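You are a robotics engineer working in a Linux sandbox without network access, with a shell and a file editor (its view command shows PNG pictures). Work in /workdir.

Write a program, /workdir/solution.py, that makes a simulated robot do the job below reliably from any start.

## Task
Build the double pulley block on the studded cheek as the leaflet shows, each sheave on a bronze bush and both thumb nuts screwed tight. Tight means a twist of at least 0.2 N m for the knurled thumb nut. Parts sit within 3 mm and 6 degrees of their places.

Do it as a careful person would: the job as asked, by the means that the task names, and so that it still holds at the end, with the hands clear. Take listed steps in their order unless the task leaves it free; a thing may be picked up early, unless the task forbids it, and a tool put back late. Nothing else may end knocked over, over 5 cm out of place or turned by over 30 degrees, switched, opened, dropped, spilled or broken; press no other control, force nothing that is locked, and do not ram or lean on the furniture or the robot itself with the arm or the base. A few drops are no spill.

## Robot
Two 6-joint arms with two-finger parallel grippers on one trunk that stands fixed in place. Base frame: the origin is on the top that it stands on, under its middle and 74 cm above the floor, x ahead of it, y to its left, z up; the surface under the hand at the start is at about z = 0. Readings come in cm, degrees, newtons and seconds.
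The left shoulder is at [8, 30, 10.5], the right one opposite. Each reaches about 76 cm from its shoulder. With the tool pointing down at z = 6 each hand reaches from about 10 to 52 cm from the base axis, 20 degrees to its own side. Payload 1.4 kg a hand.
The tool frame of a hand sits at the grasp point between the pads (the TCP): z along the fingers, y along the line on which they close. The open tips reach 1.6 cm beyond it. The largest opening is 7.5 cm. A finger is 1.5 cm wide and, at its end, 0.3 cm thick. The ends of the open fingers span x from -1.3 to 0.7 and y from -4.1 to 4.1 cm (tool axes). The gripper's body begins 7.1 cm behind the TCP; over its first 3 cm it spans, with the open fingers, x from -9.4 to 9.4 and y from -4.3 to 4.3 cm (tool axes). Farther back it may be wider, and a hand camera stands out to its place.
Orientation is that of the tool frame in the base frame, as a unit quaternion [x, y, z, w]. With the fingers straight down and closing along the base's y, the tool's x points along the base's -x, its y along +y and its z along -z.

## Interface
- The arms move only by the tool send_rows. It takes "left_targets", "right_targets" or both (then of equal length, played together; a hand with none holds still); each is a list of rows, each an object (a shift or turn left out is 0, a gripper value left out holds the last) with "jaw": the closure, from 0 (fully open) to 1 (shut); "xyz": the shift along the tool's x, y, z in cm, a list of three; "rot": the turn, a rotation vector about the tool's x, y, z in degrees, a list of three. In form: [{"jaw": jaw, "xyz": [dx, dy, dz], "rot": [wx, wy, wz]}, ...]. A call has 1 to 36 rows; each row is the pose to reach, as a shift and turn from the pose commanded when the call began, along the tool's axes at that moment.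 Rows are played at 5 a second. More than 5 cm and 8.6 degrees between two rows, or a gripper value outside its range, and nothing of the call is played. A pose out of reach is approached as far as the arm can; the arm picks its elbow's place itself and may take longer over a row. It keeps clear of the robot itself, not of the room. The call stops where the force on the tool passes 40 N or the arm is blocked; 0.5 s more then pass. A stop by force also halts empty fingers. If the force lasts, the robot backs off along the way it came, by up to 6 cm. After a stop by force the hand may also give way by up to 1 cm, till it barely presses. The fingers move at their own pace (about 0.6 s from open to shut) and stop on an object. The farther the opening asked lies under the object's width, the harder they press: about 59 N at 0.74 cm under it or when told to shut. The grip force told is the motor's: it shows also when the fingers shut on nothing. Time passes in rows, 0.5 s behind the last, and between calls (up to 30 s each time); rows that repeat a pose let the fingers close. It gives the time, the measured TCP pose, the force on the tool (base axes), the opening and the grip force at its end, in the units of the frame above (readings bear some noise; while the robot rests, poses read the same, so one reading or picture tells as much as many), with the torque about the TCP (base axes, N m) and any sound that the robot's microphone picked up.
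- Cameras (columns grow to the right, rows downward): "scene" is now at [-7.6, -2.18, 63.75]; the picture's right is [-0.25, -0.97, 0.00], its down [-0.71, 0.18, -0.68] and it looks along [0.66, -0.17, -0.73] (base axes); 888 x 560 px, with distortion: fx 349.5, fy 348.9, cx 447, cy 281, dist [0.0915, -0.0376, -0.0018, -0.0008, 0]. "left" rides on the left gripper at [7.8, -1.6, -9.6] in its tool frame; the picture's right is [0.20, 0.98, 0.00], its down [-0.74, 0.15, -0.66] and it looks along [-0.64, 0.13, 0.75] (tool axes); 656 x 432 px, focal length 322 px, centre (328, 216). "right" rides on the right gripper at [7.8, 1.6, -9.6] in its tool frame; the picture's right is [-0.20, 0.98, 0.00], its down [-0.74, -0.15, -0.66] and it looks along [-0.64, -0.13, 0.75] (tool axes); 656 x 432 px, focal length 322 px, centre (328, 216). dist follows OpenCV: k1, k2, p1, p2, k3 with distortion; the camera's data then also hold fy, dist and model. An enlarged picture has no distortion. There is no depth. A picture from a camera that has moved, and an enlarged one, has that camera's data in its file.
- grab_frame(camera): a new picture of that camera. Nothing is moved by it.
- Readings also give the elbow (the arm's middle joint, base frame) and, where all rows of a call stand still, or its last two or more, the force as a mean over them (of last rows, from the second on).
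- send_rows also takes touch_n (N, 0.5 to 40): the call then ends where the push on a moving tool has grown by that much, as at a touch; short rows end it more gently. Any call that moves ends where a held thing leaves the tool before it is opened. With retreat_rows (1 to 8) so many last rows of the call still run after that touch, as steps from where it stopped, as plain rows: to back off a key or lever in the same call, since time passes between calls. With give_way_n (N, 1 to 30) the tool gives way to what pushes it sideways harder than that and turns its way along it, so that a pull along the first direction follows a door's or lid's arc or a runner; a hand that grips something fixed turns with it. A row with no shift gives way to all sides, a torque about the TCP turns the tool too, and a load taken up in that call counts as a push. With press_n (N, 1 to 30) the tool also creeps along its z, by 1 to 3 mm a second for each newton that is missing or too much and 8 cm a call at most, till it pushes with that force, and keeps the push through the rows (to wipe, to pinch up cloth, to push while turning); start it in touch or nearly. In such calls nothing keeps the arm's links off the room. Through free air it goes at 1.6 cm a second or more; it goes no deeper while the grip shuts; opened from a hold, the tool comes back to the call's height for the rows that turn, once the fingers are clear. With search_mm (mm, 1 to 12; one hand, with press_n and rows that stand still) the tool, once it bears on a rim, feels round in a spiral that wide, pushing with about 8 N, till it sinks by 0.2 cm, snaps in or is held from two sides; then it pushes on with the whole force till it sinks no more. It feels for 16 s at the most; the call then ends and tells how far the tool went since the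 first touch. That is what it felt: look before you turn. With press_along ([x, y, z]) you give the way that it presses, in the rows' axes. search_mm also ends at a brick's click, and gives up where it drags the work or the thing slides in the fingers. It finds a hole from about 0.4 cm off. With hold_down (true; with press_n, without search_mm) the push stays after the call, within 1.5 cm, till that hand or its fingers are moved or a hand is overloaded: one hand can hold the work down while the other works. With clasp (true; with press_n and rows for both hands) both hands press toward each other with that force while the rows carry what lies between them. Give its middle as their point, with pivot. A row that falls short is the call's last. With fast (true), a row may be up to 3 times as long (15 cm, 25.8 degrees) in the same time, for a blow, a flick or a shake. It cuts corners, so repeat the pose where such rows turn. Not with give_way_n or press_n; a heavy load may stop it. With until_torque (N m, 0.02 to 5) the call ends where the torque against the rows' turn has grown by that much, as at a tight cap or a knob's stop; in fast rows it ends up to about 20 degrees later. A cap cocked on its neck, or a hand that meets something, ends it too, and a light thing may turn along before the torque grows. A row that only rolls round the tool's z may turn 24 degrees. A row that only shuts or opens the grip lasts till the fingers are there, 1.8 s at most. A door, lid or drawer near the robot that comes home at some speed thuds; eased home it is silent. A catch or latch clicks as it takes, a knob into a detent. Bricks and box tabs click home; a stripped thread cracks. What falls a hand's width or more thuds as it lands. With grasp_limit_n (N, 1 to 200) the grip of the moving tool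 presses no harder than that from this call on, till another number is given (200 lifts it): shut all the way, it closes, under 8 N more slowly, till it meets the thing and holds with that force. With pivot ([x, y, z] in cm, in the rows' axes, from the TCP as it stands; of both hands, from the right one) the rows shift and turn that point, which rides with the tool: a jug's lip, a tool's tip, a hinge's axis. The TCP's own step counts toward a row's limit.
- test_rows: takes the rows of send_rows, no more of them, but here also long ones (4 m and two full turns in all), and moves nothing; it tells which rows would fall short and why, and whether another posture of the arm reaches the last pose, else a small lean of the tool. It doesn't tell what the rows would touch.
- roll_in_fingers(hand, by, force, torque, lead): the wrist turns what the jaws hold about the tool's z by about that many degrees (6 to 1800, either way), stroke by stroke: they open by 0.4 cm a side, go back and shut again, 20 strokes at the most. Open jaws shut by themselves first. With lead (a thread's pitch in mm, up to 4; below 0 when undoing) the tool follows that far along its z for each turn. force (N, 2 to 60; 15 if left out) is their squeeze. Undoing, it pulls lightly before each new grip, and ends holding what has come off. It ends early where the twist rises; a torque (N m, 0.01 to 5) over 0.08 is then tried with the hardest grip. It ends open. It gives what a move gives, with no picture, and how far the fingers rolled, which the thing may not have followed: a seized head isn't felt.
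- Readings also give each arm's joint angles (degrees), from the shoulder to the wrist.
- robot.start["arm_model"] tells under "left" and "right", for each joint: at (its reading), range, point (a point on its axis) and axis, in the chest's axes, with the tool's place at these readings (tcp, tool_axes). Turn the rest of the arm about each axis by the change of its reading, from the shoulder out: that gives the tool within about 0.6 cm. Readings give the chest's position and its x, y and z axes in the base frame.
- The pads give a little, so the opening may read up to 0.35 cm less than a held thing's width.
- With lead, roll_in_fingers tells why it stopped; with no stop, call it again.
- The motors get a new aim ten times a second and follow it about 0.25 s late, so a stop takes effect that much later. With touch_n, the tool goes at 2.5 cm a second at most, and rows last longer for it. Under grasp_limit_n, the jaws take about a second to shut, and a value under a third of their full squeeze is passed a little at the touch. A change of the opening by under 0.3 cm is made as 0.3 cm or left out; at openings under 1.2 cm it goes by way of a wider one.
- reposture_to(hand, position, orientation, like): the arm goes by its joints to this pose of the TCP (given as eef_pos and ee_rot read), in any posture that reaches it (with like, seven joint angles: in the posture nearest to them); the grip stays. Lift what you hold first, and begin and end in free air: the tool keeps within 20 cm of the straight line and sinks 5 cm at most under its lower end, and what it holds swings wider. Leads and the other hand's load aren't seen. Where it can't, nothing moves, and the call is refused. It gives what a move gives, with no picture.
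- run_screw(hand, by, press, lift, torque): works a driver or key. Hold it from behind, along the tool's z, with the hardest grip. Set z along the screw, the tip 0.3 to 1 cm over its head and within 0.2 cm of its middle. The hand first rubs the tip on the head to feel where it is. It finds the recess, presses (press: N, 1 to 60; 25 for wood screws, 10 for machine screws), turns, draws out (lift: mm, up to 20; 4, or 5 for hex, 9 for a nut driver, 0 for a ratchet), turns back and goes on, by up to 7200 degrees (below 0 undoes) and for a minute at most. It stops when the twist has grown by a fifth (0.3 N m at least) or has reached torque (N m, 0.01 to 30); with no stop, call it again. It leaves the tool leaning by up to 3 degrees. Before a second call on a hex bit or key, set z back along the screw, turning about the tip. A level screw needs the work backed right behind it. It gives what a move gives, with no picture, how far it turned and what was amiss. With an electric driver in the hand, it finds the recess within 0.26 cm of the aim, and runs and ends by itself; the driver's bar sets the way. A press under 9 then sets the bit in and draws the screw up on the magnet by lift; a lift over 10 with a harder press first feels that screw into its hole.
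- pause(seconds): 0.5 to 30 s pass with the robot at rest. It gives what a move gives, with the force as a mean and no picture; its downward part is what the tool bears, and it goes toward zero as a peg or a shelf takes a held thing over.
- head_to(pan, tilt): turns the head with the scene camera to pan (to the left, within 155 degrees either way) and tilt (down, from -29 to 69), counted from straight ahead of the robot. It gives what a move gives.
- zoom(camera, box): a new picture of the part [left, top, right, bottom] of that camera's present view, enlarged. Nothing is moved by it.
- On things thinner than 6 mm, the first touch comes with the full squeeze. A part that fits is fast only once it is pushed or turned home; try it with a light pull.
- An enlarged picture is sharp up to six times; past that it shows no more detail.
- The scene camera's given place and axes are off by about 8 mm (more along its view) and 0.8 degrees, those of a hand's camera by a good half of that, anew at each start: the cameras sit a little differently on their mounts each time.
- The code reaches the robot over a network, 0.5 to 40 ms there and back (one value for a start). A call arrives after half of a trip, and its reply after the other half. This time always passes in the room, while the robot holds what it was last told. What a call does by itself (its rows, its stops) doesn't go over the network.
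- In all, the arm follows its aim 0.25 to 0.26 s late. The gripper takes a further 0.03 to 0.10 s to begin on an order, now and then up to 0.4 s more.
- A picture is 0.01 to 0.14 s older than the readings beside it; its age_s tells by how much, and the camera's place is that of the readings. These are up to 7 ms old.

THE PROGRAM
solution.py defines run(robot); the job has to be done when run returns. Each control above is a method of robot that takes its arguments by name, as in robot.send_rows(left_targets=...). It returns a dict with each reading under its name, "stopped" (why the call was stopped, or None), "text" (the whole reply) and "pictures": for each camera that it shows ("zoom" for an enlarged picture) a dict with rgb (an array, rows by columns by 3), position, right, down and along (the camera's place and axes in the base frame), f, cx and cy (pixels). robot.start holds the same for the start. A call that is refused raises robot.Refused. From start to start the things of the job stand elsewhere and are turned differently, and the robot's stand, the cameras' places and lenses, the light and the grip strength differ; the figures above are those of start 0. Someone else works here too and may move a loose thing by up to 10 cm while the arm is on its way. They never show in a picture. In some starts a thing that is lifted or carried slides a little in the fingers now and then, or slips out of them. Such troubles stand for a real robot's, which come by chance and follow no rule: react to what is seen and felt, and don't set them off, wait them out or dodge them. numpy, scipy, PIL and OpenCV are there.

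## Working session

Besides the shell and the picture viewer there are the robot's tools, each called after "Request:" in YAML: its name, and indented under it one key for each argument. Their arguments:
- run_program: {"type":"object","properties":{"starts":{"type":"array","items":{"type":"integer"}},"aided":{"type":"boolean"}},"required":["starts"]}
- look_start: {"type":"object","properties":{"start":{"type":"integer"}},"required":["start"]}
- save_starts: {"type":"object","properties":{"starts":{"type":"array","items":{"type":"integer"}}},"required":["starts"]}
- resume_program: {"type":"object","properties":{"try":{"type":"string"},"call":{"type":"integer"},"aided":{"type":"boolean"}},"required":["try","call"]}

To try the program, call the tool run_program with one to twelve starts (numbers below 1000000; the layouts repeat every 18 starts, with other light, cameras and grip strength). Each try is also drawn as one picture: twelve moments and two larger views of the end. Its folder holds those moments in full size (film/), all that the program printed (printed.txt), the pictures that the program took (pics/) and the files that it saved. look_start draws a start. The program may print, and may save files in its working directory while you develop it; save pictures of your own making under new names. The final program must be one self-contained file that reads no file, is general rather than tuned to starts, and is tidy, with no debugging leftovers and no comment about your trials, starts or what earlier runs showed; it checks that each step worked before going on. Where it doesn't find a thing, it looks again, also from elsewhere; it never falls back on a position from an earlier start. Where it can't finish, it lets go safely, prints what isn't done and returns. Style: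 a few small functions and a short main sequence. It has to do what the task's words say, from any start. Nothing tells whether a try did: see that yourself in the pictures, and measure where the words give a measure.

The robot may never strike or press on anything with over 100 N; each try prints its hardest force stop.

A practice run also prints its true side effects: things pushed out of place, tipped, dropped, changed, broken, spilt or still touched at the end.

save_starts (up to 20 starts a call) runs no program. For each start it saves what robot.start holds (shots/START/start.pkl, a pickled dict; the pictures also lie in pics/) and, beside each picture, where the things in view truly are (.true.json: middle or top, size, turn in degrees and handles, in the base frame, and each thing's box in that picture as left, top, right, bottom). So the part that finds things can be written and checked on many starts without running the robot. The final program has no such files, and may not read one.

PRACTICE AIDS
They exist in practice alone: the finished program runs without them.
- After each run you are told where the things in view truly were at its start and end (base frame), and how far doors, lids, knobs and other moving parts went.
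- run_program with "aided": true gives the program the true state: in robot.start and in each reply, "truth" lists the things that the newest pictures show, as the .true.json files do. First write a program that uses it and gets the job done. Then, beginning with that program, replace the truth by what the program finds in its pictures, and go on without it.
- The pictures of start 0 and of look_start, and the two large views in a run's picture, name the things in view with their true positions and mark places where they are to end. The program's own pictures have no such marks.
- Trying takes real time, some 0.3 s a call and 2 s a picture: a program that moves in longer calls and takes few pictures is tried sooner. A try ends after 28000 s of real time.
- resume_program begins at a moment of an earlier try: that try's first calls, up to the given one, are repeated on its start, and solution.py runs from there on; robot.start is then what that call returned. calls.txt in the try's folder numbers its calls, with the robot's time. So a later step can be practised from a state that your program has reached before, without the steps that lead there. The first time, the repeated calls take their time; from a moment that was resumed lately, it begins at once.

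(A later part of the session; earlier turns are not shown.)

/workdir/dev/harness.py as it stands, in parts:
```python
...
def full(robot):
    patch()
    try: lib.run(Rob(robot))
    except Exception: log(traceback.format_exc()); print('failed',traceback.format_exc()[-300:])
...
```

```bash
cd /workdir; cat dev/src/60_survey.py
```

```text
# ---------------------------------------------------------------- the bench

class Bench:
    """The robot's hands and what is known of the things before it."""

    def __init__(self, robot):
        self.robot, self.things = robot, [Thing("pole", np.eye(4))]
        self.hands = {side: Hand(robot, side) for side in BASES}
        self.scene_error, self.refuted, self.pending, self.setbacks = np.eye(4), [], None, 0

    def all(self, *kinds):
        return [thing for thing in self.things if thing.kind in kinds]

    @property
    def block(self):
        return self.all("cheek")[0]

    @property
    def holder(self):
        return next((hand for hand in self.hands.values() if hand.load), None)

    def solids(self, *but):
        return [solid for thing in self.things if thing not in but for solid in thing.solids]

    def correct(self, seen, drift):
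        """Shifts all that only the scene camera has seen by the drift that a hand saw for one thing."""
        self.scene_error = shift(*drift) @ self.scene_error
        for thing in self.things:
            if thing is not seen and thing.kind not in ("pole", "cheek"):
                thing.pose = shift(*drift) @ thing.pose


def drive(bench, hand, goal, opening=None):
    """Takes the hand to the goal by a free way."""
    arms = [Balls(body(other.side, other.joints, other.balls())) for other in bench.hands.values() if other is not hand]
    way = route(hand.side, hand.joints, joints_for(hand.side, goal), hand.balls(opening), bench.solids(hand.load) + arms)
    stopped = hand.move(*way, opening=opening)["stopped"]
    if stopped or norm(difference(hand.pose, goal)[:3]) > 3:
        raise Trouble(f"the {hand.side} arm did not get there ({stopped})")
    hand.settle(goal, 0.4)


def park(bench, *but):
    for hand in bench.hands.values():
        parked = tool_pose(hand.side, PARKED[hand.side])
        if hand not in but and norm(difference(hand.pose, parked)[:3]) > 3:
            drive(bench, hand, parked)


def travel(bench, hand, goal, opening=None):
    """Takes the hand to the goal, with the other arm out of the way."""
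    park(bench, hand)
    drive(bench, hand, goal, opening)


# ---------------------------------------------------------------- measuring with the hand cameras

VIEWPOINTS = [(0, 0, 1, -5), (0, 0, 1, 5), (60, 0, 2, 0), (0, 20, 3, 0), (-60, 0, 2, 0)]


def spread_for(thing, shifted, tilted):
    return [shifted] * 3 + [tilted, tilted, tilted if thing.kind in OBLONG or tilt_of(thing.pose) > 8 else 0]


def in_the_way(bench, thing):
    """The solids that may hide the thing."""
    hands = bench.hands.values()
    return [solid for hand in hands for solid in hand.solids] + bench.solids(thing, *(hand.load for hand in hands))


def locate(view, thing, reach, blockers):
    """The thing's pose in the view, within reach of where it was, and the quality of that fit."""
    turns = [nudged(thing.pose, [0, 0, 0, 0, 0, yaw]) for yaw in (range(-12, 13, 4) if thing.kind in OBLONG else [0])]
    guesses = [thing.pose] + [pose for _, pose in (search(view, thing.shape, turns, reach, 3, blockers) if reach else [])]
    return max((fit(view, thing.shape, guess, spread_for(thing, 0.2, 2), blockers) for guess in guesses), key=LAST)


def sight(bench, hand, thing, reach=0.0):
    """Measures the thing's pose with the hand's camera, and gives its drift."""
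    view = hand.look(thing.middle, 2.4 * thing.shape[0].high[0] + 2 * reach + 2)
    pose, quality = locate(view, thing, reach, in_the_way(bench, thing))
    if quality < 0.5:
        thing.lost = True
        bench.refuted.append(copy.copy(thing))
        raise Trouble(f"the {thing.kind} is not where it was")
    if tilt_of(thing.pose) < 8:
        pose = hand.learn(id(thing), pose, levelled(thing.pose)[2, 3])
    drift, thing.pose = pose[:2, 3] - thing.pose[:2, 3], pose
    return drift


def check_hold(hand):
    """Measures how the load sits in the fingers."""
    load = Thing(hand.load.kind, hand.pose @ hand.held)
    view = hand.look(load.middle, 2.4 * load.shape[0].high[0] + 3)
    fits = [fit(view, load.shape, hand.pose @ hand.held, spread_for(load, 0.2 * wide, 3 * wide), hand.solids[:2], rounds)
            for wide, rounds in ((1, 2), (3, 4))]
    pose, quality = fits[fits[1][1] > fits[0][1] + 0.05]
    if quality < 0.45:
        raise Trouble(f"the {load.kind} has shifted in the fingers")
    hand.held = inv(hand.pose) @ pose


def check_seat(bench, hand, part):
    """Measures the block and how high the part lies on it, which has to be about as high as its seat."""
    block, play = bench.block, 0.3 if part.kind == "nut" else 0.15
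    sight(bench, hand, block, 1.5)
    seated = Thing(part.kind, block.pose @ part.pose)
    view = hand.look(seated.middle, 2.4 * seated.shape[0].high[0] + 3)
    others = moved(SHAPES["cheek"] + [solid for other in block.parts if other is not part for solid in other.solids], block.pose)
    pose, quality = fit(view, seated.shape, seated.pose, [0.08, 0.08, play, 1, 1, 0], in_the_way(bench, block) + others)
    height = (inv(block.pose) @ pose)[2, 3]
    if quality < 0.4 or abs(height - part.pose[2, 3]) > 2.3 * play:
        raise Trouble(f"the {part.kind} is not on its seat")
    return height


def visit(bench, hand, thing, number):
    """Takes the hand to one of the postures from which it sees the thing; it leans out if the thing is far."""
    roll, lean, ahead, aside = VIEWPOINTS[number % len(VIEWPOINTS)]
    x, y, _ = thing.middle
    swing = np.degrees(np.arctan2(y - BASES[hand.side][1], x - BASES[hand.side][0]))
    poses = [shift(x, y, 5) @ turn("z", swing) @ turn("y", -lean - more) @ turn("z", roll) @ DOWN @ shift(ahead, aside, -6.5)
             for more in range(0, 41, 8)]
    costs = rate(hand.side, [[pose] for pose in poses], hand.balls(FULL_OPENING), bench.solids(hand.load)) + range(len(poses))
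    if costs.min() == np.inf:
        raise Trouble(f"the {hand.side} hand cannot get a view of the {thing.kind}")
    travel(bench, hand, poses[costs.argmin()], None if hand.load else FULL_OPENING)


def calibrate(bench):
    """Looks at the cheek from several postures, which shows the errors of each arm's joint readings."""
    for hand in bench.hands.values():
        hand.visit, misses = hand.visit + 1, 0
        for number in range(len(VIEWPOINTS)):
            try:
                visit(bench, hand, bench.block, number)
                sight(bench, hand, bench.block, 2.0)
            except Trouble:
                misses += 1
                if misses > 2:
                    raise


# ---------------------------------------------------------------- finding the things

COUNTS = {"cheek": 1, "hook plate": 1, "top cheek": 1, "stand": 1, "sheave": 2, "nut": 2, "washer": 2, "bush": 2, "spacer": 4}
LOOKOUTS = [("right", 25), ("left", -25), ("right", -25), ("left", 25), ("right", -80), ("left", 80)]


def slid(pose, eye, height):
    """The pose slid along the line of sight to that height."""
    ray = pose[:3, 3] - eye
    return shift(*ray * (height - pose[2, 3]) / ray[2]) @ pose


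def find_leaflet(view):
    """The leaflet stands where a pale face of its size, turned to the robot, stands out most."""
    pale = cv2.morphologyEx(view.lab[..., 0] - norm(view.lab[..., 1:], axis=2), cv2.MORPH_CLOSE, np.ones((15, 15)))
    pale, guesses = cv2.GaussianBlur(pale, (0, 0), 2), []
    border = np.array([(a, 0, b) for end in (-1, 1) for step in np.linspace(-1, 1, 9) for a, b in ((end, step), (step, end))])
    rings = [apply(LEAFLET_FACE.pose, border * [21 + by, 0, 14.85 + by] + [0, 0, 14.85]) for by in (-1.5, 1.5)]
    places = np.array(list(itertools.product(np.arange(20, 90, 1.2), np.arange(-60, 60, 1.2), [0])))
    for yaw in range(-180, 1, 3):
        inside, outside = (view.sample(view.pixels(places[:, None] + apply(turn("z", yaw), ring)), pale) for ring in rings)
        scores = np.tanh((inside - outside) / 25).mean(1)
        guesses.append((scores.max(), shift(*places[scores.argmax()]) @ turn("z", yaw)))
    score, guess = max(guesses, key=FIRST)
    if score < 0.35:
        raise Trouble("the leaflet is not in view")
    pose, _ = fit(view, [LEAFLET_FACE], guess, [0.8, 0.8, 0.8, 0.5, 0.5, 2], rounds=3)
    return Thing("leaflet", levelled(shift(z=-0.9) @ slid(pose, view.eye, 0.9)))


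def scene_look(bench, box):
    picture = bench.robot.zoom(camera="scene", box=box)["pictures"]["zoom"]
    return View(picture, bench.scene_error @ camera_pose(picture))


def bench_views(bench, hand=None):
    """Enlarged pictures (middle, half width, view) of the squares of the bench that a camera shows."""
    lens = hand.lens if hand else bench.robot.grab_frame(camera="scene")["pictures"]["scene"]
    whole = View(lens, hand.pose @ hand.mount if hand else camera_pose(lens))
    if not bench.all("leaflet"):
        bench.things.append(find_leaflet(scene_look(bench, [0, 0, *whole.size.tolist()])))
    squares = [np.array([x, y, 0.0]) for x in range(-10, 71, 20) for y in range(-60, 61, 20)]
    squares = [middle for middle in squares if whole.shows(middle) and norm(middle[:2] - whole.eye[:2]) < 1.6 * whole.eye[2]
               and min(norm(middle - base) for base in BASES.values()) < 72
               and apply(inv(bench.all("leaflet")[0].pose), middle)[1] < 12]
    return [(middle, 10, hand.look(middle, 30) if hand else scene_look(bench, whole.box_round(middle, 30))) for middle in squares]


def stand_view(bench, number):
    """A close look at the washers' stand, with the camera's pose taken from the stand."""
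    stand = bench.all("stand")[0]
    hand = min(bench.hands.values(), key=lambda hand: norm(stand.middle - BASES[hand.side]))
    visit(bench, hand, stand, number)
    view = hand.look(stand.middle, 18)
    view.pose = stand.pose @ inv(locate(view, stand, 3.5, hand.solids)[0]) @ view.pose
    return stand.pose[:3, 3], 5, view


def outlooks(bench, missing):
    """Sets of pictures of the bench, each from elsewhere or with an arm elsewhere."""
    yield bench_views(bench)
    for number in (2, 4, 3):
        with contextlib.suppress(Trouble):
            if "washer" in missing() and bench.all("stand"):
                yield [stand_view(bench, number)]
    for close, (side, swing) in itertools.product((False, True), LOOKOUTS):
        with contextlib.suppress(Trouble):
            travel(bench, bench.hands[side], tool_pose(side, [swing, *LOOKING]))
            yield bench_views(bench, bench.hands[side] if close else None)


def candidates(views, shape, turns, blockers):
    """The best (merit, pose, view) for the shape, which lies in one of the given turns."""
    guesses, height = [], shape[0].high[2] if tilt_of(turns[0]) < 8 else 1.8
    for middle, half, view in views:
        count = int(half * height / (0.15 * view.eye[2])) + 1
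        for x, y in itertools.product((np.arange(count) * 2 + 1 - count) * half / count, repeat=2):
            place = middle + [x, y, 0]
            poses = [shift(*place) @ pose for pose in turns if abs(pose[:3, 2] @ (place - view.eye)) > 0.3 * norm(place - view.eye)]
            guesses += [(score, pose, view) for score, pose in (search(view, shape, poses, half / count + 0.2, 3) if poses else [])]
    guesses = ((score, pose, view) for score, pose, view in sorted(guesses, key=FIRST, reverse=True)
               if not hidden(pose[None, :3, 3] + [0, 0, 1], view.eye, blockers))
    for score, guess, view in itertools.islice(guesses, 20 if shape[0].high[0] < 2 else 8):
        pose, quality = fit(view, shape, guess, [0.2, 0.2, 0.3, 1, 1, 3 if len(turns) > 1 else 0], rounds=1)
        yield score + quality, pose, view


def hook_mismatch(view, pose):
    """How far the colour where the hook would be differs from that of the plate."""
    body = view.sample(view.pixels(apply(pose, circle(1.5, 0.8) + [2.3, 0, 0]))[None])[0]
    hook = view.sample(view.pixels(apply(pose, HOOK_LINE))[None])[0]
    return np.percentile(norm((hook - np.median(body, axis=0)) * [0.5, 1, 1], axis=1), 70)


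def finds_of(bench, views, kind, toppled):
    """Likely (merit, kind, pose, eye) for things of the kind, upright or toppled. A top cheek may be the hook plate."""
    known = bench.block if kind == "cheek" and bench.all(kind) else Thing(kind, np.eye(4))
    height = {"top cheek": 1.8, "washer": 1.5}.get(kind, 0)
    turns = [shift(z=height) @ turn("z", yaw_of(known.pose) + yaw) for yaw in (range(-90, 90, 9) if kind in OBLONG else [0])]
    if toppled:
        turns = [shift(z=1.4) @ turn("z", yaw) @ turn("y", 44 if kind == "washer" else 90) @ shift(z=-height_of(kind) / 2)
                 for yaw in range(0, 360 if kind == "washer" else 180, 15)]
    for merit, pose, view in candidates(views, known.shape, turns, bench.all("leaflet")[0].solids):
        if merit - 0.1 * toppled > (0.68 if kind == "stand" else 0.95):
            yield merit - 0.1 * toppled, kind, pose, view.eye
            for end in (pose, pose @ turn("z", 180)) if kind == "top cheek" else ():
                if hook_mismatch(view, end) < 12:
                    yield merit - hook_mismatch(view, end) / 10, "hook plate", end, view.eye


def laid_down(kind, pose, eye, things):
    """The thing, slid along the line of sight until it rests on what is beneath it."""
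    dip = SHAPES[kind][0].high[0] * np.sin(np.radians(tilt_of(pose))) * (tilt_of(pose) > 8)
    racks = [thing.solids[0] for thing in things if thing.kind == "rack"]
    props = [(2.2, post) for thing in things if thing.kind == "stand" and not dip for post in thing.solids[1:]]
    props += [(0.8, thing.solids[0]) for thing in things if thing.kind in ("stand", "rack")]
    if kind in PLATES[1:]:
        props = [(1.8, rack) for rack in racks or [Box([-200, -200, 0], [200, 200, 1])]]
    for level, prop in props:
        resting = slid(pose, eye, level + dip)
        if (abs(apply(inv(prop.pose), resting[:3, 3]) - (prop.high + prop.low) / 2) < (prop.high - prop.low) / 2)[:2].all():
            return Thing(kind, levelled(resting))
    return Thing(kind, levelled(slid(pose, eye, dip)))


def sort_out(bench, finds, things, wanted):
    """Adds to the things the best finds that neither overlap nor hide each other, as many of each kind as wanted."""
    def rank(find):
        merit, kind, pose, _ = find
        doubts = sum(old.kind == kind and apart(old.pose, pose) < 2.5 and abs(tilt_of(old.pose) - tilt_of(pose)) < 20
                     for old in bench.refuted)
        return (OBLONG + (kind,)).index(kind), 0.15 * doubts - merit

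    for _, kind, pose, eye in sorted(finds, key=rank):
        thing = laid_down(kind, pose, eye, things)
        rim = apply(thing.pose, circle(0.8 * SHAPES[kind][0].high[1], SHAPES[kind][0].high[2]))
        screens = [solid for other in things for solid in other.solids if solid.high[2] < 50]
        propped = kind != "washer" or tilt_of(thing.pose) < 8 or thing.pose[2, 3] > 1.2
        if (propped and sum(other.kind == kind for other in things) < wanted[kind] and hidden(rim, eye, screens).mean() < 0.6
                and all(norm(other.middle - thing.middle) > (3 if other.kind == kind else 1.3)
                        for other in things if other.kind not in ("rack", "stand"))):
            things = things + [thing]
            if kind == "cheek" and bench.all(kind):
                thing.parts = bench.block.parts
            if kind == "hook plate" and all(other.kind != "rack" for other in things):
                things.append(Thing("rack", shift(z=-1.8) @ thing.pose))
    return things


def survey(bench):
    """Finds the block and the loose parts, and looks again from elsewhere for any that are missing."""
    loads = [hand.load for hand in bench.hands.values() if hand.load]
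    taken = loads + [part for block in bench.all("cheek") for part in block.parts]
    wanted = {kind: count - sum(thing.kind == kind for thing in taken) for kind, count in COUNTS.items()}
    earlier = [(0, thing.kind, thing.pose, thing.middle + [0, 0, 40]) for thing in bench.things
               if thing.kind in wanted and thing not in loads and (thing.kind == "cheek" or not thing.lost)]
    finds, fixtures = [], bench.all("rack", "stand")
    found = fixtures

    def missing():
        return [kind for kind, count in wanted.items() if sum(thing.kind == kind for thing in found) < count]

    for views in outlooks(bench, missing):
        hands = [solid for hand in bench.hands.values() if hand.load for solid in hand.solids[2:]]
        for toppled in (False, True):
            for kind in sorted({kind.replace("hook plate", "top cheek") for kind in missing()} - set(OBLONG if toppled else ())):
                finds += [find for find in finds_of(bench, views, kind, toppled)
                          if not hidden(apply(find[2], circle(0.6, height_of(kind))), find[3], hands).any()]
            found = sort_out(bench, finds + earlier, bench.all("pole", "leaflet") + fixtures, wanted)
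        bench.things = found + loads
        if not missing():
            break
    if not bench.all("cheek"):
        raise Trouble("the cheek is nowhere to be seen")
```

```bash
cd /workdir; cat dev/src/70_job.py
```

```text
# ---------------------------------------------------------------- handling the parts

def choose_grasp(bench, thing, seat):
    """The hand and the grasp that serve both for picking the thing up and for putting it on its seat."""
    solids = bench.solids(thing)
    options = pick_options(Thing(thing.kind, levelled(thing.pose)), solids)
    luck = np.random.default_rng(bench.setbacks).uniform(0, bench.setbacks, len(options))
    for index in np.argsort(luck + [cost for cost, _, _ in options])[:60]:
        _, side, local = options[index]
        if seat_option(side, thing.kind, inv(local), seat, solids) is not None:
            return bench.hands[side], local
    raise Trouble(f"there is no way to grip the {thing.kind}")


def pick(bench, thing, seat):
    """Picks the thing up in a way that suits the seat, and gives the hand that holds it."""
    for _ in range(3):
        hand, local = choose_grasp(bench, thing, seat)
        travel(bench, hand, hover_for(thing, thing.pose @ local), approach_opening(thing.kind))
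        drift = sight(bench, hand, thing, 2.5)
        bench.correct(thing, drift)
        if norm(drift) < 0.7:
            break
    hand.settle(hover_for(thing, thing.pose @ local), 0.15)
    sight(bench, hand, thing)
    grasp = thing.pose @ local
    hand.move(shift(z=0.3) @ grasp, pace=1.0)
    hand.settle(grasp, 0.08)
    if thing.kind == "washer" and thing.pose[2, 3] < 1.2 and tilt_of(thing.pose) < 20:
        hand.move(shift(z=-0.45) @ grasp, touching=True)
    held = inv(hand.pose) @ thing.pose
    hand.set_opening(0)
    hand.load, hand.held = thing, shift(y=-(held @ shift(z=height_of(thing.kind) / 2))[1, 3]) @ held
    hand.move(shift(z=1.4) @ grasp, pace=0.7)
    hand.settle(hover_for(thing, grasp), 0.3)
    return hand


def let_go(hand):
    """Opens the fingers a little and lifts them straight up, clear of the studs."""
    if hand.load:
        thing, hand.load = hand.load, None
        thing.pose = hand.pose @ hand.held
        hand.set_opening(gripped_width(thing.kind) + 0.8)
    hand.lift(STUD_TOP + 1.4)


def set_down(bench, hand, spot):
    """Puts the load down on the bench."""
    down = spot @ inv(hand.held)
    travel(bench, hand, shift(z=3) @ down)
    hand.settle(shift(z=0.5) @ down, 0.2)
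    hand.move(shift(z=-0.4) @ down, pace=0.4, touching=True)
    let_go(hand)


def move_cheek(bench):
    """Brings the cheek to a free place that both arms reach."""
    block = bench.block
    spot = work_spot(block, bench.solids(block))
    if spot is not block.pose:
        hand = bench.holder or pick(bench, block, spot)
        check_hold(hand)
        set_down(bench, hand, spot @ turn("z", seat_option(hand.side, "cheek", hand.held, spot, bench.solids(block)) or 0))
        sight(bench, hand, block, 1.0)


def thread_on(bench, hand, seat):
    """Lowers the load over the tip of its stud, axle or bush, and on to its seat."""
    kind, block = hand.load.kind, bench.block
    entry = {"bush": AXLE_TOP, "sheave": seat[2, 3] + height_of("bush")}.get(kind, STUD_TOP) - seat[2, 3]

    def aim(height):
        return block.pose @ shift(z=height) @ seat @ inv(hand.held)

    hand.settle(viewing_pose(hand.side, kind, aim(STUD_TOP + 0.5 - seat[2, 3])), 0.2)
    for _ in range(4):
        hand.settle(viewing_pose(hand.side, kind, aim(entry + 0.4)), 0.15)
        check_hold(hand)
        sight(bench, hand, block, 0.5)
        hand.move(aim(entry + 0.5), pace=1.0)
        hand.settle(aim(entry + 0.3), 0.05)
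        low = aim(entry - 0.9)
        for radius in (0, 0.15, 0.25):
            hand.move(*[shift(x, y) @ low for x, y, _ in circle(radius, 0)[::2] if radius], low, pace=0.4, touching=True)
            if difference(aim(entry), hand.pose)[2] < -0.5:
                rest = aim(resting_height(hand.held))
                for _ in range(3):
                    if difference(rest, hand.pose)[2] > 0.15 and kind != "nut":
                        hand.aim = hand.reading
                        hand.move(rest, pace=0.8)
                return
        hand.settle(aim(entry + 0.7), 0.2)
    raise Trouble(f"the {kind} does not go on")


def put_on(bench, hand, seat):
    """Carries the load to the block and leaves it on its seat."""
    thing, block = hand.load, bench.block
    check_hold(hand)
    yaw = seat_option(hand.side, thing.kind, hand.held, block.pose @ seat, bench.solids(thing))
    if yaw is None:
        raise Trouble(f"there is no way to put the {thing.kind} on")
    seat = seat @ turn("z", yaw)
    over = block.pose @ shift(z=STUD_TOP + 0.5 - seat[2, 3]) @ seat @ inv(hand.held)
    travel(bench, hand, viewing_pose(hand.side, thing.kind, over))
    sight(bench, hand, block, 2.5)
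    bench.pending = Thing(thing.kind, seat)
    thread_on(bench, hand, seat)
    let_go(hand)
    bench.things.remove(thing)


def confirm(bench, hand):
    """Counts the pending part as part of the block, if the hand's camera sees it on its seat."""
    part = bench.pending
    bench.block.parts.append(part)
    try:
        height = check_seat(bench, hand, part)
    except Trouble:
        bench.block.parts.remove(part)
        raise
    bench.pending = None
    if part.kind == "nut":
        part.pose[2, 3] = height


def add_part(bench, kind, seat):
    """Fetches a part and puts it on its seat, unless an earlier attempt has left it there."""
    block, hand = bench.block, bench.holder
    if bench.pending and not hand:
        looker = list(bench.hands.values())[bench.setbacks % 2]
        try:
            visit(bench, looker, block, bench.setbacks)
            return confirm(bench, looker)
        except Trouble:
            if sum(thing.kind == kind for thing in bench.things + block.parts) < COUNTS[kind]:
                raise
    if not bench.all(kind):
        raise Trouble(f"no {kind} is to be seen")
    hand = hand or pick(bench, min(bench.all(kind), key=lambda thing: apart(thing.pose, block.pose)), block.pose @ seat)
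    put_on(bench, hand, seat)
    confirm(bench, hand)


# ---------------------------------------------------------------- screwing the nuts tight

def steady(bench, hand, fork):
    """Sets the fingers astride a nut, in a pose given in the block's frame, so that the block cannot turn."""
    block = bench.block
    travel(bench, hand, shift(z=3) @ block.pose @ fork, NUT_OPENING)
    sight(bench, hand, block, 2.0)
    hand.settle(shift(z=2.5) @ block.pose @ fork, 0.15)
    hand.move(block.pose @ fork, pace=1.0)
    hand.settle(block.pose @ fork, 0.15)
    hand.set_opening(FORK_OPENING)


def stroke(hand, nut, rolls):
    """Grips the nut, turns it through the rolls and lets go. Gives the angle, and whether the twist ended it."""
    grips = [nut_grip(hand.side, nut, roll) for roll in np.linspace(rolls[0], rolls[-1], (rolls[0] - rolls[-1]) // 7)]
    hand.settle(grips[0], 0.15)
    hand.set_opening(0)
    if abs(hand.opening - gripped_width("nut")) > 0.6:
        raise Trouble("the nut is not in the fingers")
    before = hand.joints[5]
    stopped = hand.move(*grips[1:], touching=True, until_torque=TWIST)["stopped"]
    angle = abs(hand.joints[5] - before)
    hand.set_opening(NUT_OPENING)
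    hand.move(*grips[int(angle / 7.5) // 2 * 2::-2], fast=True)
    return angle, "torque" in (stopped or "")


def tighten(bench, index):
    """Screws a nut down and tight with one hand while the other steadies the block."""
    block = bench.block
    nut, other = block.parts[-2:][index], block.parts[-2:][1 - index]
    side, rolls, fork = screwing_plan(block.pose @ shift(nut.pose[0, 3], 0, NUT_SEAT), block.pose @ other.pose, bench.solids())
    hand, helper = bench.hands[side], bench.hands[OTHER[side]]
    steady(bench, helper, inv(block.pose) @ fork)
    drive(bench, hand, shift(z=2.5) @ nut_grip(side, block.pose @ nut.pose, rolls[0]), NUT_OPENING)
    sight(bench, hand, block, 1.5)
    turned, stops = 0, 0
    while stops < 2:
        if turned > 3600:
            raise Trouble("the nut does not come tight")
        angle, stopped = stroke(hand, block.pose @ nut.pose, rolls)
        nut.pose[2, 3] = max(nut.pose[2, 3] - PITCH * angle / 360, NUT_SEAT)
        turned, stops = turned + max(angle, 30), (stops + 1) * stopped
    hand.lift(STUD_TOP + 1.4)
    nut.pose[2, 3] = check_seat(bench, hand, nut)
    if nut.pose[2, 3] > NUT_SEAT + 0.2:
        raise Trouble("the nut has stuck above its seat")
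    nut.pose[2, 3] = NUT_SEAT
    clear_hands(bench, put_back=False)


# ---------------------------------------------------------------- the job

STACK = [("bush", 0, 0.8), ("sheave", 0, 0.8), ("spacer", 1, 0.8), ("spacer", -1, 0.8), ("hook plate", 0, 2.6),
         ("bush", 0, 3.4), ("sheave", 0, 3.4), ("spacer", 1, 3.4), ("spacer", -1, 3.4), ("top cheek", 0, 5.2),
         ("washer", 1, 6.0), ("washer", -1, 6.0), ("nut", 1, 7.0), ("nut", -1, 7.0)]
STEPS = [("finding the parts", survey), ("placing the cheek", move_cheek), ("measuring the cheek", calibrate)]
STEPS += [(f"putting on a {kind}", functools.partial(add_part, kind=kind, seat=shift(stud * STUD_X, 0, height)))
          for kind, stud, height in STACK]
STEPS += [("tightening a nut", functools.partial(tighten, index=index)) for index in (0, 1)]


def make_room(bench):
    """Draws the arms in and swings them aside, and turns the head to the bench."""
    for hand in bench.hands.values():
        corners = [hand.joints, PARKED[hand.side] * [0, 1, 1, 1, 1, 1], PARKED[hand.side]]
        hand.move(*[tool_pose(hand.side, joints) for a, b in zip(corners, corners[1:]) for joints in np.linspace(a, b, 6)[1:]])
    bench.robot.head_to(pan=bench.robot.start["head pan, tilt"][0], tilt=54)


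def clear_hands(bench, put_back):
    """Lifts the hands off the work and parks them. A load is kept, or put back where it was."""
    for hand in sorted(bench.hands.values(), key=lambda hand: hand.pose[2, 2]):
        if not hand.load and hand.opening < NUT_OPENING - 0.3:
            hand.set_opening(hand.opening + 1.2)
        hand.lift(STUD_TOP + 1.4)
        if hand.load and put_back:
            set_down(bench, hand, hand.load.pose)
        park(bench, bench.hands[OTHER[hand.side]])


def attempt(bench, step):
    """Tries the step until it works; after each setback it looks over the bench anew."""
    for bench.setbacks in range(6):
        try:
            if bench.setbacks:
                clear_hands(bench, put_back=bench.setbacks % 2 == 0)
                survey(bench)
            step(bench)
            return True
        except (Trouble, bench.robot.Refused) as trouble:
            print("Setback:", trouble)
    return False


def run(robot):
    bench = Bench(robot)
    make_room(bench)
    left = list(itertools.dropwhile(lambda step: attempt(bench, step[1]), STEPS))
    with contextlib.suppress(Trouble, robot.Refused):
        clear_hands(bench, put_back=True)
    print("Not done: " + ", ".join(name for name, _ in left) if left else "The block is built and both nuts are tight.")
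```

```bash
cd /workdir; python3 dev/build.py; cat > solution.py <<'E'
import sys; sys.path.insert(0,'/workdir/dev')
from harness import *
def run(robot): full(robot)
E
cp solution.py dev/sol_dev.py; wc -l dev/lib.py; cat dev/build.py; cat dev/ed.py
```

```text
1372 lines
1372 dev/lib.py
import glob,sys
parts=sorted(glob.glob('/workdir/dev/src/*.py'))
text='\n\n\n'.join(open(f).read().strip('\n') for f in parts)+'\n'
open('/workdir/dev/lib.py','w').write(text)
if 'final' in sys.argv: open('/workdir/solution.py','w').write(text)
print(len(text.splitlines()),'lines')
def sub(p,a,b,n=1):
    p='/workdir/dev/src/'+{'0':'00_head','1':'10_poses','2':'20_shapes','3':'30_vision','4':'40_hand','5':'50_plan','6':'60_survey','7':'70_job'}[str(p)]+'.py'
    s=open(p).read(); assert s.count(a)==n,(p,a,s.count(a)); open(p,'w').write(s.replace(a,b))
```

Request:
run_program:
  starts: [12]
  aided: true

```text
start 12: the program ran to its end; ended at 2385 s after 1710 calls; force stops 0; side effects: none; picture: runs/022_start12/film.png
truly, at the start (base frame, cm): studded cheek middle [27.3, 5.2, 3.9], turned -105.0 degrees; hook plate middle [26.5, -32.9, 2.2], turned -90.0 degrees; top cheek middle [35.7, -30.3, 2.2], turned -90.0 degrees; bronze bush middle [15.4, 1.0, 0.9], turned 27.0 degrees; rope sheave middle [15.0, 23.5, 0.8], turned -111.0 degrees; steel spacer middle [28.9, -13.8, 0.9], turned -135.0 degrees; steel spacer middle [38.6, 10.5, 0.9], turned -12.0 degrees; bronze bush middle [45.1, 12.0, 0.9], turned 137.0 degrees; rope sheave middle [31.1, 31.8, 0.8], turned 172.0 degrees; steel spacer middle [26.1, -8.1, 0.9], turned 87.0 degrees; steel spacer middle [45.9, -12.8, 0.9], turned -34.0 degrees; thick washer middle [41.5, -2.0, 2.3], turned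 -90.0 degrees; thick washer middle [41.5, -8.0, 2.3], turned -90.0 degrees; knurled thumb nut middle [18.4, -12.5, 0.6], turned 111.0 degrees; knurled thumb nut middle [13.7, -11.2, 0.6], turned -177.0 degrees; pulley leaflet middle [60.2, -9.8, 13.3], turned -90.0 degrees
truly, at the end (base frame, cm): studded cheek middle [22.6, 2.9, 3.9], turned -86.0 degrees; hook plate middle [22.3, 6.3, 3.0], turned 94.0 degrees; top cheek middle [22.5, 2.9, 5.6], turned 94.0 degrees; rope sheave middle [22.6, 3.0, 1.6], turned 164.0 degrees; steel spacer middle [22.9, -1.8, 1.7], turned -62.0 degrees; bronze bush middle [22.5, 3.0, 4.3], turned 129.0 degrees; rope sheave middle [22.6, 3.0, 4.2], turned 87.0 degrees; thick washer middle [22.8, -1.8, 6.1], turned -1.0 degrees; knurled thumb nut middle [22.2, 7.6, 6.8], turned 52.0 degrees; knurled thumb nut middle [22.9, -1.8, 6.8], turned 76.0 degrees
[451] Setback: the top cheek does not go on
[452] Setback: there is no free way for the arm
[680] Setback: there is no way to put the top cheek on
[681] Setback: there is no free way for the arm
[948] Setback: the washer is not where it was
[976] Setback: the washer is not where it was
[1102] Setback: the washer does not go on
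[1177] Setback: the washer does not go on
[1266] Setback: the washer does not go on
[1339] Setback: the washer does not go on
[1375] Setback: the washer is not where it was
[1710] The block is built and both nuts are tight.
```

```bash
cd /workdir; grep -v " mv " runs/022_start12/log.txt | cut -c1-200 | sed -n 1,140p
```

```text
[3 11] CHECKPOINT 0 real 5 cpu 1 [0. 0. 0. 0. 0. 0.] [0. 0. 0. 0. 0. 0.]
[3 11] STEP 0 finding the parts
[26 11]  SORT le(48,-10,0.0)0 ch(25,5,0.0)111 ho(25,-29,1.8)81 ra(25,-29,0.0)0 to(34,-30,1.8)144 st(39,-5,0.0)71 sh(29,31,0.0)141 sh(13,23,0.0)140 wa(17,-13,0.0)135 wa(39,-2,2.2)131 nu(12,-11,0.0)126 
[26 11]  SORT le(48,-10,0.0)0 ch(25,5,0.0)111 ho(25,-29,1.8)81 ra(25,-29,0.0)0 to(34,-30,1.8)144 st(39,-5,0.0)71 sh(29,31,0.0)141 sh(13,23,0.0)140 wa(17,-13,0.0)135 wa(39,-2,2.2)131 nu(12,-11,0.0)126 
[26 11] CHECKPOINT 1 real 54 cpu 32 [0. 0. 0. 0. 0. 0.] [0. 0. 0. 0. 0. 0.]
[26 11] STEP 1 placing the cheek
[26 11]  grasp cheek left [25.25  4.93  0.  ] tilt0 lean0
[28 51]  see l cheek q0.74 [1.07 0.24 0.   0.01 0.06 2.98] z0.00 tilt0.1 true[0.98 0.03]
[28 51]  grasp cheek left [26.32  5.17  0.  ] tilt0 lean0
[31 55]  see l cheek q0.78 [ 0.14 -0.    0.   -0.04 -0.13  0.38] z0.00 tilt0.1 true[0.84 0.03]
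[33 57]  see l cheek q0.78 [-0.02  0.01  0.02 -0.05  0.11 -0.24] z0.02 tilt0.1 true[0.86 0.02]
[39 62]  hold cheek q0.77 [ 0.04  0.    0.02 -0.02  0.15  0.13] op 1.12
[46 70]  see l cheek q0.80 [ 0.02  0.06  0.02  0.16  0.45 -0.07] z0.01 tilt0.2 true[0.87 0.06]
[46 70] CHECKPOINT 2 real 86 cpu 39 [ 0.   0.4  0.5  1.6 -0.2 -0.3] [0. 0. 0. 0. 0. 0.]
[46 70] STEP 2 measuring the cheek
[48 74]  see l cheek q0.81 [-0.29  0.23  0.11 -0.36 -0.2  -0.2 ] z0.12 tilt0.3 true[ 1.16 -0.17]
[50 76]  see l cheek q0.80 [ 0.35  0.11 -0.2   0.28 -0.05 -2.21] z-0.08 tilt0.1 true[ 0.81 -0.29]
[52 80]  see l cheek q0.80 [-0.07  0.03  0.05  0.14  0.14 -0.21] z-0.03 tilt0.2 true[ 0.89 -0.31]
[54 84]  see l cheek q0.82 [ 0.05 -0.19  0.01 -0.45  0.04 -0.12] z-0.02 tilt0.4 true[ 0.84 -0.12]
[56 88]  see l cheek q0.77 [-0.16  0.13  0.08  0.03  0.01 -0.25] z0.05 tilt0.4 true[ 0.99 -0.25]
[60 104]  see r cheek q0.77 [ 0.26  0.43 -0.28  2.46  0.42  3.96] z-0.22 tilt2.2 true[ 0.73 -0.69]
[62 110]  see r cheek q0.77 [-0.08 -0.16  0.49 -1.75 -0.84 -2.2 ] z0.26 tilt0.4 true[ 0.81 -0.53]
[64 115]  see r cheek q0.79 [-0.06 -0.83 -0.36 -0.3   0.52 -0.86] z-0.10 tilt0.3 true[0.87 0.3 ]
[66 119]  see r cheek q0.78 [ 0.21  0.16  0.05  0.16 -0.31 -2.11] z-0.05 tilt0.2 true[0.66 0.15]
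[68 124]  see r cheek q0.78 [ 0.03 -0.21  0.04 -0.05  0.21 -0.01] z-0.01 tilt0.2 true[0.62 0.36]
[68 124] CHECKPOINT 3 real 122 cpu 47 [-0.   0.1  0.9  1.6 -0.1 -3.2] [ 0.  -0.4  1.1  2.5 -3.7 -5.1]
[68 124] STEP 3 putting on a bush
[68 124]  grasp bush left [14.93  1.04  0.  ] tilt0 lean0
[72 142]  see l bush q0.82 [-0.48  0.16  0.12 -0.55 -0.27 -0.03] z0.12 tilt0.6 true[ 0.95 -0.2 ]
[75 144]  see l bush q0.85 [ 0.02 -0.01  0.07 -0.06  0.12 -0.01] z0.18 tilt0.6 true[ 0.93 -0.19]
[81 149]  hold bush q0.80 [-0.05  0.01 -0.04 -0.18 -0.03  0.  ] op 1.7
[83 152]  see l cheek q0.79 [-0.23  0.68  0.06 -0.18 -0.07  1.46] z0.05 tilt0.1 true[ 0.86 -0.32]
[86 154]  hold bush q0.78 [-0.    0.   -0.   -0.05 -0.03  0.  ] op 1.7
[87 154]  see l cheek q0.82 [ 0.01 -0.05  0.01 -0.02 -0.08  0.02] z0.06 tilt0.0 true[ 0.85 -0.28]
[94 163]  see l cheek q0.74 [-0.03  0.01  0.01  0.13 -0.01 -0.18] z0.07 tilt0.1 true[ 0.88 -0.29]
[95 163]  seat bush q0.82 dz -0.07
[95 163] CHECKPOINT 4 real 153 cpu 53 [-0.   0.3  0.8  1.6 -0.1 -3.2] [ 0.  -0.4  1.1  2.5 -3.7 -5.1]
[95 163] STEP 4 putting on a sheave
[95 163]  grasp sheave left [13.9  23.17  0.  ] tilt0 lean0
[97 170]  see l sheave q0.75 [ 0.35  0.74 -0.07  0.53  0.45 -0.02] z-0.07 tilt0.7 true[ 0.76 -0.41]
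[97 170]  grasp sheave left [14.24 23.91 -0.07] tilt1 lean0
[99 174]  see l sheave q0.77 [ 0.03  0.   -0.01  0.14 -0.02 -0.02] z-0.09 tilt0.8 true[ 0.73 -0.41]
[100 174]  see l sheave q0.80 [ 0.01 -0.02  0.04  0.09  0.09 -0.02] z-0.05 tilt0.9 true[ 0.72 -0.39]
[107 182]  hold sheave q0.77 [ 0.09 -0.   -0.04 -0.04  0.09  0.  ] op 5.15
[109 186]  see l cheek q0.74 [ 0.05 -0.31 -0.   -0.13  0.08 -0.12] z0.07 tilt0.1 true[0.83 0.02]
[114 190]  hold sheave q0.72 [-0.01  0.    0.01 -0.05 -0.08  0.  ] op 5.15
[115 190]  see l cheek q0.80 [ 0.01  0.11 -0.04  0.04 -0.03  0.15] z0.03 tilt0.1 true[ 0.82 -0.1 ]
[126 200]  see l cheek q0.70 [ 0.03 -0.08 -0.01 -0.16 -0.32 -0.25] z0.02 tilt0.3 true[ 0.8  -0.01]
[127 200]  seat sheave q0.78 dz 0.00
[127 200] CHECKPOINT 5 real 188 cpu 63 [-0.   0.7  0.2  1.6 -0.2 -3.3] [ 0.  -0.4  1.1  2.5 -3.7 -5.1]
[127 200] STEP 5 putting on a spacer
[127 200]  grasp spacer right [25.29 -6.93  0.  ] tilt0 lean0
[130 218]  see r spacer q0.73 [-0.08 -1.66 -0.16  0.09 -0.02 -0.06] z-0.16 tilt0.1 true[0.89 0.49]
[130 218]  grasp spacer right [25.21 -8.59 -0.16] tilt0 lean0
[132 223]  see r spacer q0.73 [-0.16  0.08  0.03 -0.37  0.18  0.08] z-0.13 tilt0.3 true[1.05 0.42]
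[134 224]  see r spacer q0.75 [-0.09 -0.03  0.03  0.09  0.1   0.04] z-0.10 tilt0.3 true[1.14 0.45]
[144 232]  hold spacer q0.71 [-0.15  0.    0.02 -0.2  -0.52 -0.  ] op 1.38
[146 236]  see r cheek q0.68 [ 0.12 -0.24  0.08  0.4   0.33 -0.97] z0.10 tilt0.2 true[0.68 0.23]
[149 238]  hold spacer q0.67 [ 0.   -0.   -0.    0.07  0.01  0.  ] op 1.38
[150 238]  see r cheek q0.65 [ 0.1   0.01 -0.03  0.14 -0.03 -0.03] z0.07 tilt0.4 true[0.58 0.22]
[161 250]  see r cheek q0.69 [-0.04  0.03 -0.01 -0.23 -0.11 -0.04] z0.06 tilt0.2 true[0.62 0.19]
[162 250]  seat spacer q0.84 dz -0.01
[162 250] CHECKPOINT 6 real 233 cpu 72 [-0.   0.7  0.2  1.6 -0.2 -3.3] [ 0.  -0.1  0.7  2.7 -3.7 -5.1]
[162 250] STEP 6 putting on a spacer
[162 250]  grasp spacer left [36.83  9.73  0.  ] tilt0 lean0
[166 270]  see l spacer q0.75 [ 0.89  0.73 -0.3   0.51  0.3  -0.01] z-0.30 tilt0.6 true[0.87 0.04]
[166 270]  grasp spacer left [37.73 10.46 -0.3 ] tilt1 lean0
[168 273]  see l spacer q0.78 [ 0.1   0.26  0.05 -0.07 -0.13  0.  ] z-0.25 tilt0.5 true[ 0.77 -0.21]
[170 274]  see l spacer q0.82 [-0.05  0.02  0.03 -0.03  0.01  0.02] z-0.22 tilt0.4 true[ 0.82 -0.24]
[176 280]  hold spacer q0.72 [-0.02 -0.01 -0.05  0.13  0.2   0.  ] op 1.4
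[178 283]  see l cheek q0.72 [-0.1   0.24  0.03 -0.31 -0.38  0.68] z0.10 tilt0.5 true[ 0.72 -0.05]
[181 286]  hold spacer q0.74 [-0.    0.   -0.   -0.06 -0.04  0.  ] op 1.39
[182 286]  see l cheek q0.71 [ 0.   -0.05 -0.03 -0.09 -0.04  0.19] z0.06 tilt0.5 true[ 0.72 -0.  ]
[193 298]  see l cheek q0.69 [-0.05  0.06 -0.01  0.   -0.05  0.16] z0.05 tilt0.6 true[ 0.77 -0.06]
[194 298]  seat spacer q0.85 dz -0.03
[194 298] CHECKPOINT 7 real 277 cpu 81 [-0.   0.6  0.3  1.6 -0.2 -3.3] [ 0.  -0.1  0.7  2.7 -3.7 -5.1]
[194 298] STEP 7 putting on a hook plate
[194 298]  grasp hook plate right [ 26.59 -28.42   1.8 ] tilt0 lean6
[197 314]  see r hook plate q0.77 [-1.47 -1.74 -0.07 -0.67 -0.84 -1.43] z1.73 tilt1.1 true[1.38 0.63]
[197 314]  grasp hook plate right [ 25.12 -30.16   1.73] tilt1 lean6
[199 316]  see r hook plate q0.78 [ 0.   -0.14  0.02  0.14  0.57 -0.09] z1.75 tilt0.6 true[1.37 0.77]
[201 317]  see r hook plate q0.78 [ 0.    0.03 -0.01 -0.01  0.09  0.08] z1.74 tilt0.6 true[1.37 0.74]
[210 325]  hold hook plate q0.67 [ 0.24 -0.01  0.03 -0.03 -0.1   0.19] op 5.84
[212 333]  see r cheek q0.64 [-0.04 -0.29  0.06  0.31  0.16 -0.42] z0.12 tilt0.4 true[0.81 0.22]
[215 336]  hold hook plate q0.68 [ 0.01 -0.01  0.05  0.45 -0.33 -0.29] op 5.84
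[216 336]  see r cheek q0.60 [ 0.18 -0.02 -0.01  0.23 -0.37 -0.28] z0.10 tilt0.8 true[0.63 0.25]
[229 352]  hold hook plate q0.69 [ 0.01  0.   -0.01  0.1   0.23 -0.04] op 5.84
[230 352]  see r cheek q0.66 [-0.06 -0.02 -0.04 -0.1   0.32 -0.05] z0.07 tilt0.5 true[0.69 0.27]
[243 367]  hold hook plate q0.66 [-0.   -0.    0.01  0.23  0.35  0.02] op 5.84
[244 367]  see r cheek q0.62 [ 0.    0.01  0.05 -0.15 -0.02 -0.21] z0.12 tilt0.4 true[0.69 0.25]
[253 378]  see r cheek q0.69 [-0.2   0.01 -0.08 -0.67  0.43  0.29] z0.04 tilt0.6 true[0.88 0.25]
[254 378]  seat hook plate q0.74 dz -0.11
[254 378] CHECKPOINT 8 real 363 cpu 92 [-0.   0.6  0.3  1.6 -0.2 -3.3] [ 0.   0.3  0.2  3.  -3.5 -4.9]
[254 378] STEP 8 putting on a bush
[254 378]  grasp bush left [42.61 10.28  0.  ] tilt0 lean0
[259 398]  see l bush q0.79 [ 1.62  1.58 -0.28 -0.16 -0.19  0.01] z-0.28 tilt0.2 true[0.87 0.14]
[259 398]  grasp bush left [44.23 11.86 -0.28] tilt0 lean0
[261 401]  see l bush q0.79 [ 0.03  0.2  -0.04  0.17 -0.01  0.07] z-0.32 tilt0.2 true[ 0.84 -0.06]
[263 403]  see l bush q0.79 [-0.06  0.02  0.05 -0.08  0.14  0.03] z-0.27 tilt0.1 true[ 0.9  -0.08]
[269 408]  hold bush q0.77 [-0.18  0.01  0.   -0.21 -0.02 -0.  ] op 1.64
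[271 412]  see l cheek q0.68 [-0.05  0.36  0.07  0.72  0.24  0.91] z0.11 tilt0.2 true[ 0.93 -0.11]
[274 415]  hold bush q0.75 [-0.   -0.    0.   -0.03  0.04 -0.  ] op 1.64
[275 415]  see l cheek q0.71 [ 0.12  0.07 -0.08 -0.29 -0.02  0.16] z0.03 tilt0.3 true[ 0.81 -0.18]
[287 429]  see l cheek q0.67 [-0.1  -0.03  0.06  0.17 -0.06 -0.26] z0.09 tilt0.1 true[ 0.91 -0.15]
[288 429]  seat bush q0.81 dz -0.05
[288 429] CHECKPOINT 9 real 412 cpu 102 [-0.   0.4  0.5  1.6 -0.2 -3.2] [ 0.   0.3  0.2  3.  -3.5 -4.9]
[288 429] STEP 9 putting on a sheave
[288 429]  grasp sheave left [30.65 31.19  0.  ] tilt0 lean0
[290 436]  see l sheave q0.80 [-0.5   0.88 -0.31  0.97  0.76 -0.01] z-0.31 tilt1.2 true[ 0.95 -0.27]
[290 436]  grasp sheave left [30.15 32.07 -0.31] tilt1 lean0
[292 439]  see l sheave q0.79 [-0.01  0.05 -0.01  0.06 -0.14 -0.05] z-0.32 tilt1.2 true[ 0.96 -0.33]
[296 442]  see l sheave q0.83 [ 0.01 -0.08  0.05 -0.06  0.17 -0.01] z-0.27 tilt1.2 true[ 0.95 -0.25]
[302 448]  hold sheave q0.82 [ 0.06 -0.   -0.01 -0.17  0.11 -0.  ] op 5.17
[304 452]  see l cheek q0.70 [-0.01 -0.1   0.01 -0.26  0.31  0.05] z0.10 tilt0.5 true[ 0.93 -0.05]
[306 454]  hold sheave q0.77 [ 0.01 -0.   -0.    0.06  0.06 -0.  ] op 5.17
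[307 454]  see l cheek q0.74 [ 0.03  0.   -0.07 -0.17 -0.24 -0.11] z0.02 tilt0.5 true[ 0.9  -0.05]
[319 467]  see l cheek q0.69 [-0.04  0.11  0.14  0.76 -0.02  0.07] z0.16 tilt0.4 true[ 0.94 -0.16]
[320 467]  seat sheave q0.79 dz -0.06
[320 467] CHECKPOINT 10 real 452 cpu 110 [-0.1  0.5  0.4  1.6 -0.2 -3.2] [ 0.   0.3  0.2  3.  -3.5 -4.9]
[320 467] STEP 10 putting on a spacer
[320 467]  grasp spacer right [ 28.41 -12.26   0.  ] tilt0 lean0
[323 484]  see r spacer q0.75 [-0.57 -1.83 -0.16 -0.31  0.36  0.01] z-0.16 tilt0.5 true[1.05 0.29]
[323 484]  grasp spacer right [ 27.85 -14.09  -0.16] tilt0 lean0
[325 488]  see r spacer q0.70 [ 0.06 -0.11  0.03  0.02 -0.03  0.07] z-0.13 tilt0.4 true[0.99 0.41]
[327 489]  see r spacer q0.84 [ 0.01 -0.04  0.01 -0.11 -0.14  0.05] z-0.12 tilt0.4 true[0.97 0.45]
[337 497]  hold spacer q0.77 [-0.13 -0.    0.03  0.06  0.1   0.  ] op 1.46
[339 501]  see r cheek q0.66 [ 0.27 -0.19 -0.19 -0.37  0.19 -0.93] z-0.03 tilt0.4 true[0.67 0.03]
[342 504]  hold spacer q0.76 [ 0.    0.   -0.   -0.14 -0.02  0.  ] op 1.46
[343 504]  see r cheek q0.64 [ 0.06 -0.04  0.05 -0.05 -0.03 -0.5 ] z0.02 tilt0.4 true[0.6  0.08]
[355 517]  see r cheek q0.64 [-0.06 -0.03 -0.06 -0.03  0.11  0.59] z-0.04 tilt0.5 true[0.66 0.11]
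[356 517]  seat spacer q0.84 dz 0.07
[356 517] CHECKPOINT 11 real 496 cpu 120 [-0.1  0.5  0.4  1.6 -0.2 -3.2] [ 0.   0.3  0.2  2.9 -3.5 -4.8]
[356 517] STEP 11 putting on a spacer
[356 517]  grasp spacer right [ 44.22 -12.98   0.  ] tilt0 lean0
[358 526]  see r spacer q0.68 [ 0.57 -0.54 -0.09 -0.53  0.21  0.04] z-0.09 tilt0.6 true[1.12 0.71]
[358 526]  grasp spacer right [ 44.78 -13.51  -0.09] tilt1 lean0
[360 529]  see r spacer q0.70 [-0.03 -0.03 -0.06 -0.18 -0.16  0.03] z-0.15 tilt0.7 true[1.15 0.74]
[362 530]  see r spacer q0.77 [-0.01  0.02  0.05  0.24 -0.13  0.04] z-0.10 tilt0.5 true[1.15 0.72]
[372 538]  hold spacer q0.77 [-0.12  0.    0.12 -0.38  0.03 -0.  ] op 1.48
[374 546]  see r cheek q0.65 [-0.02 -0.13  0.02 -0.05 -0.5   0.12] z-0.02 tilt0.2 true[0.69 0.24]
```

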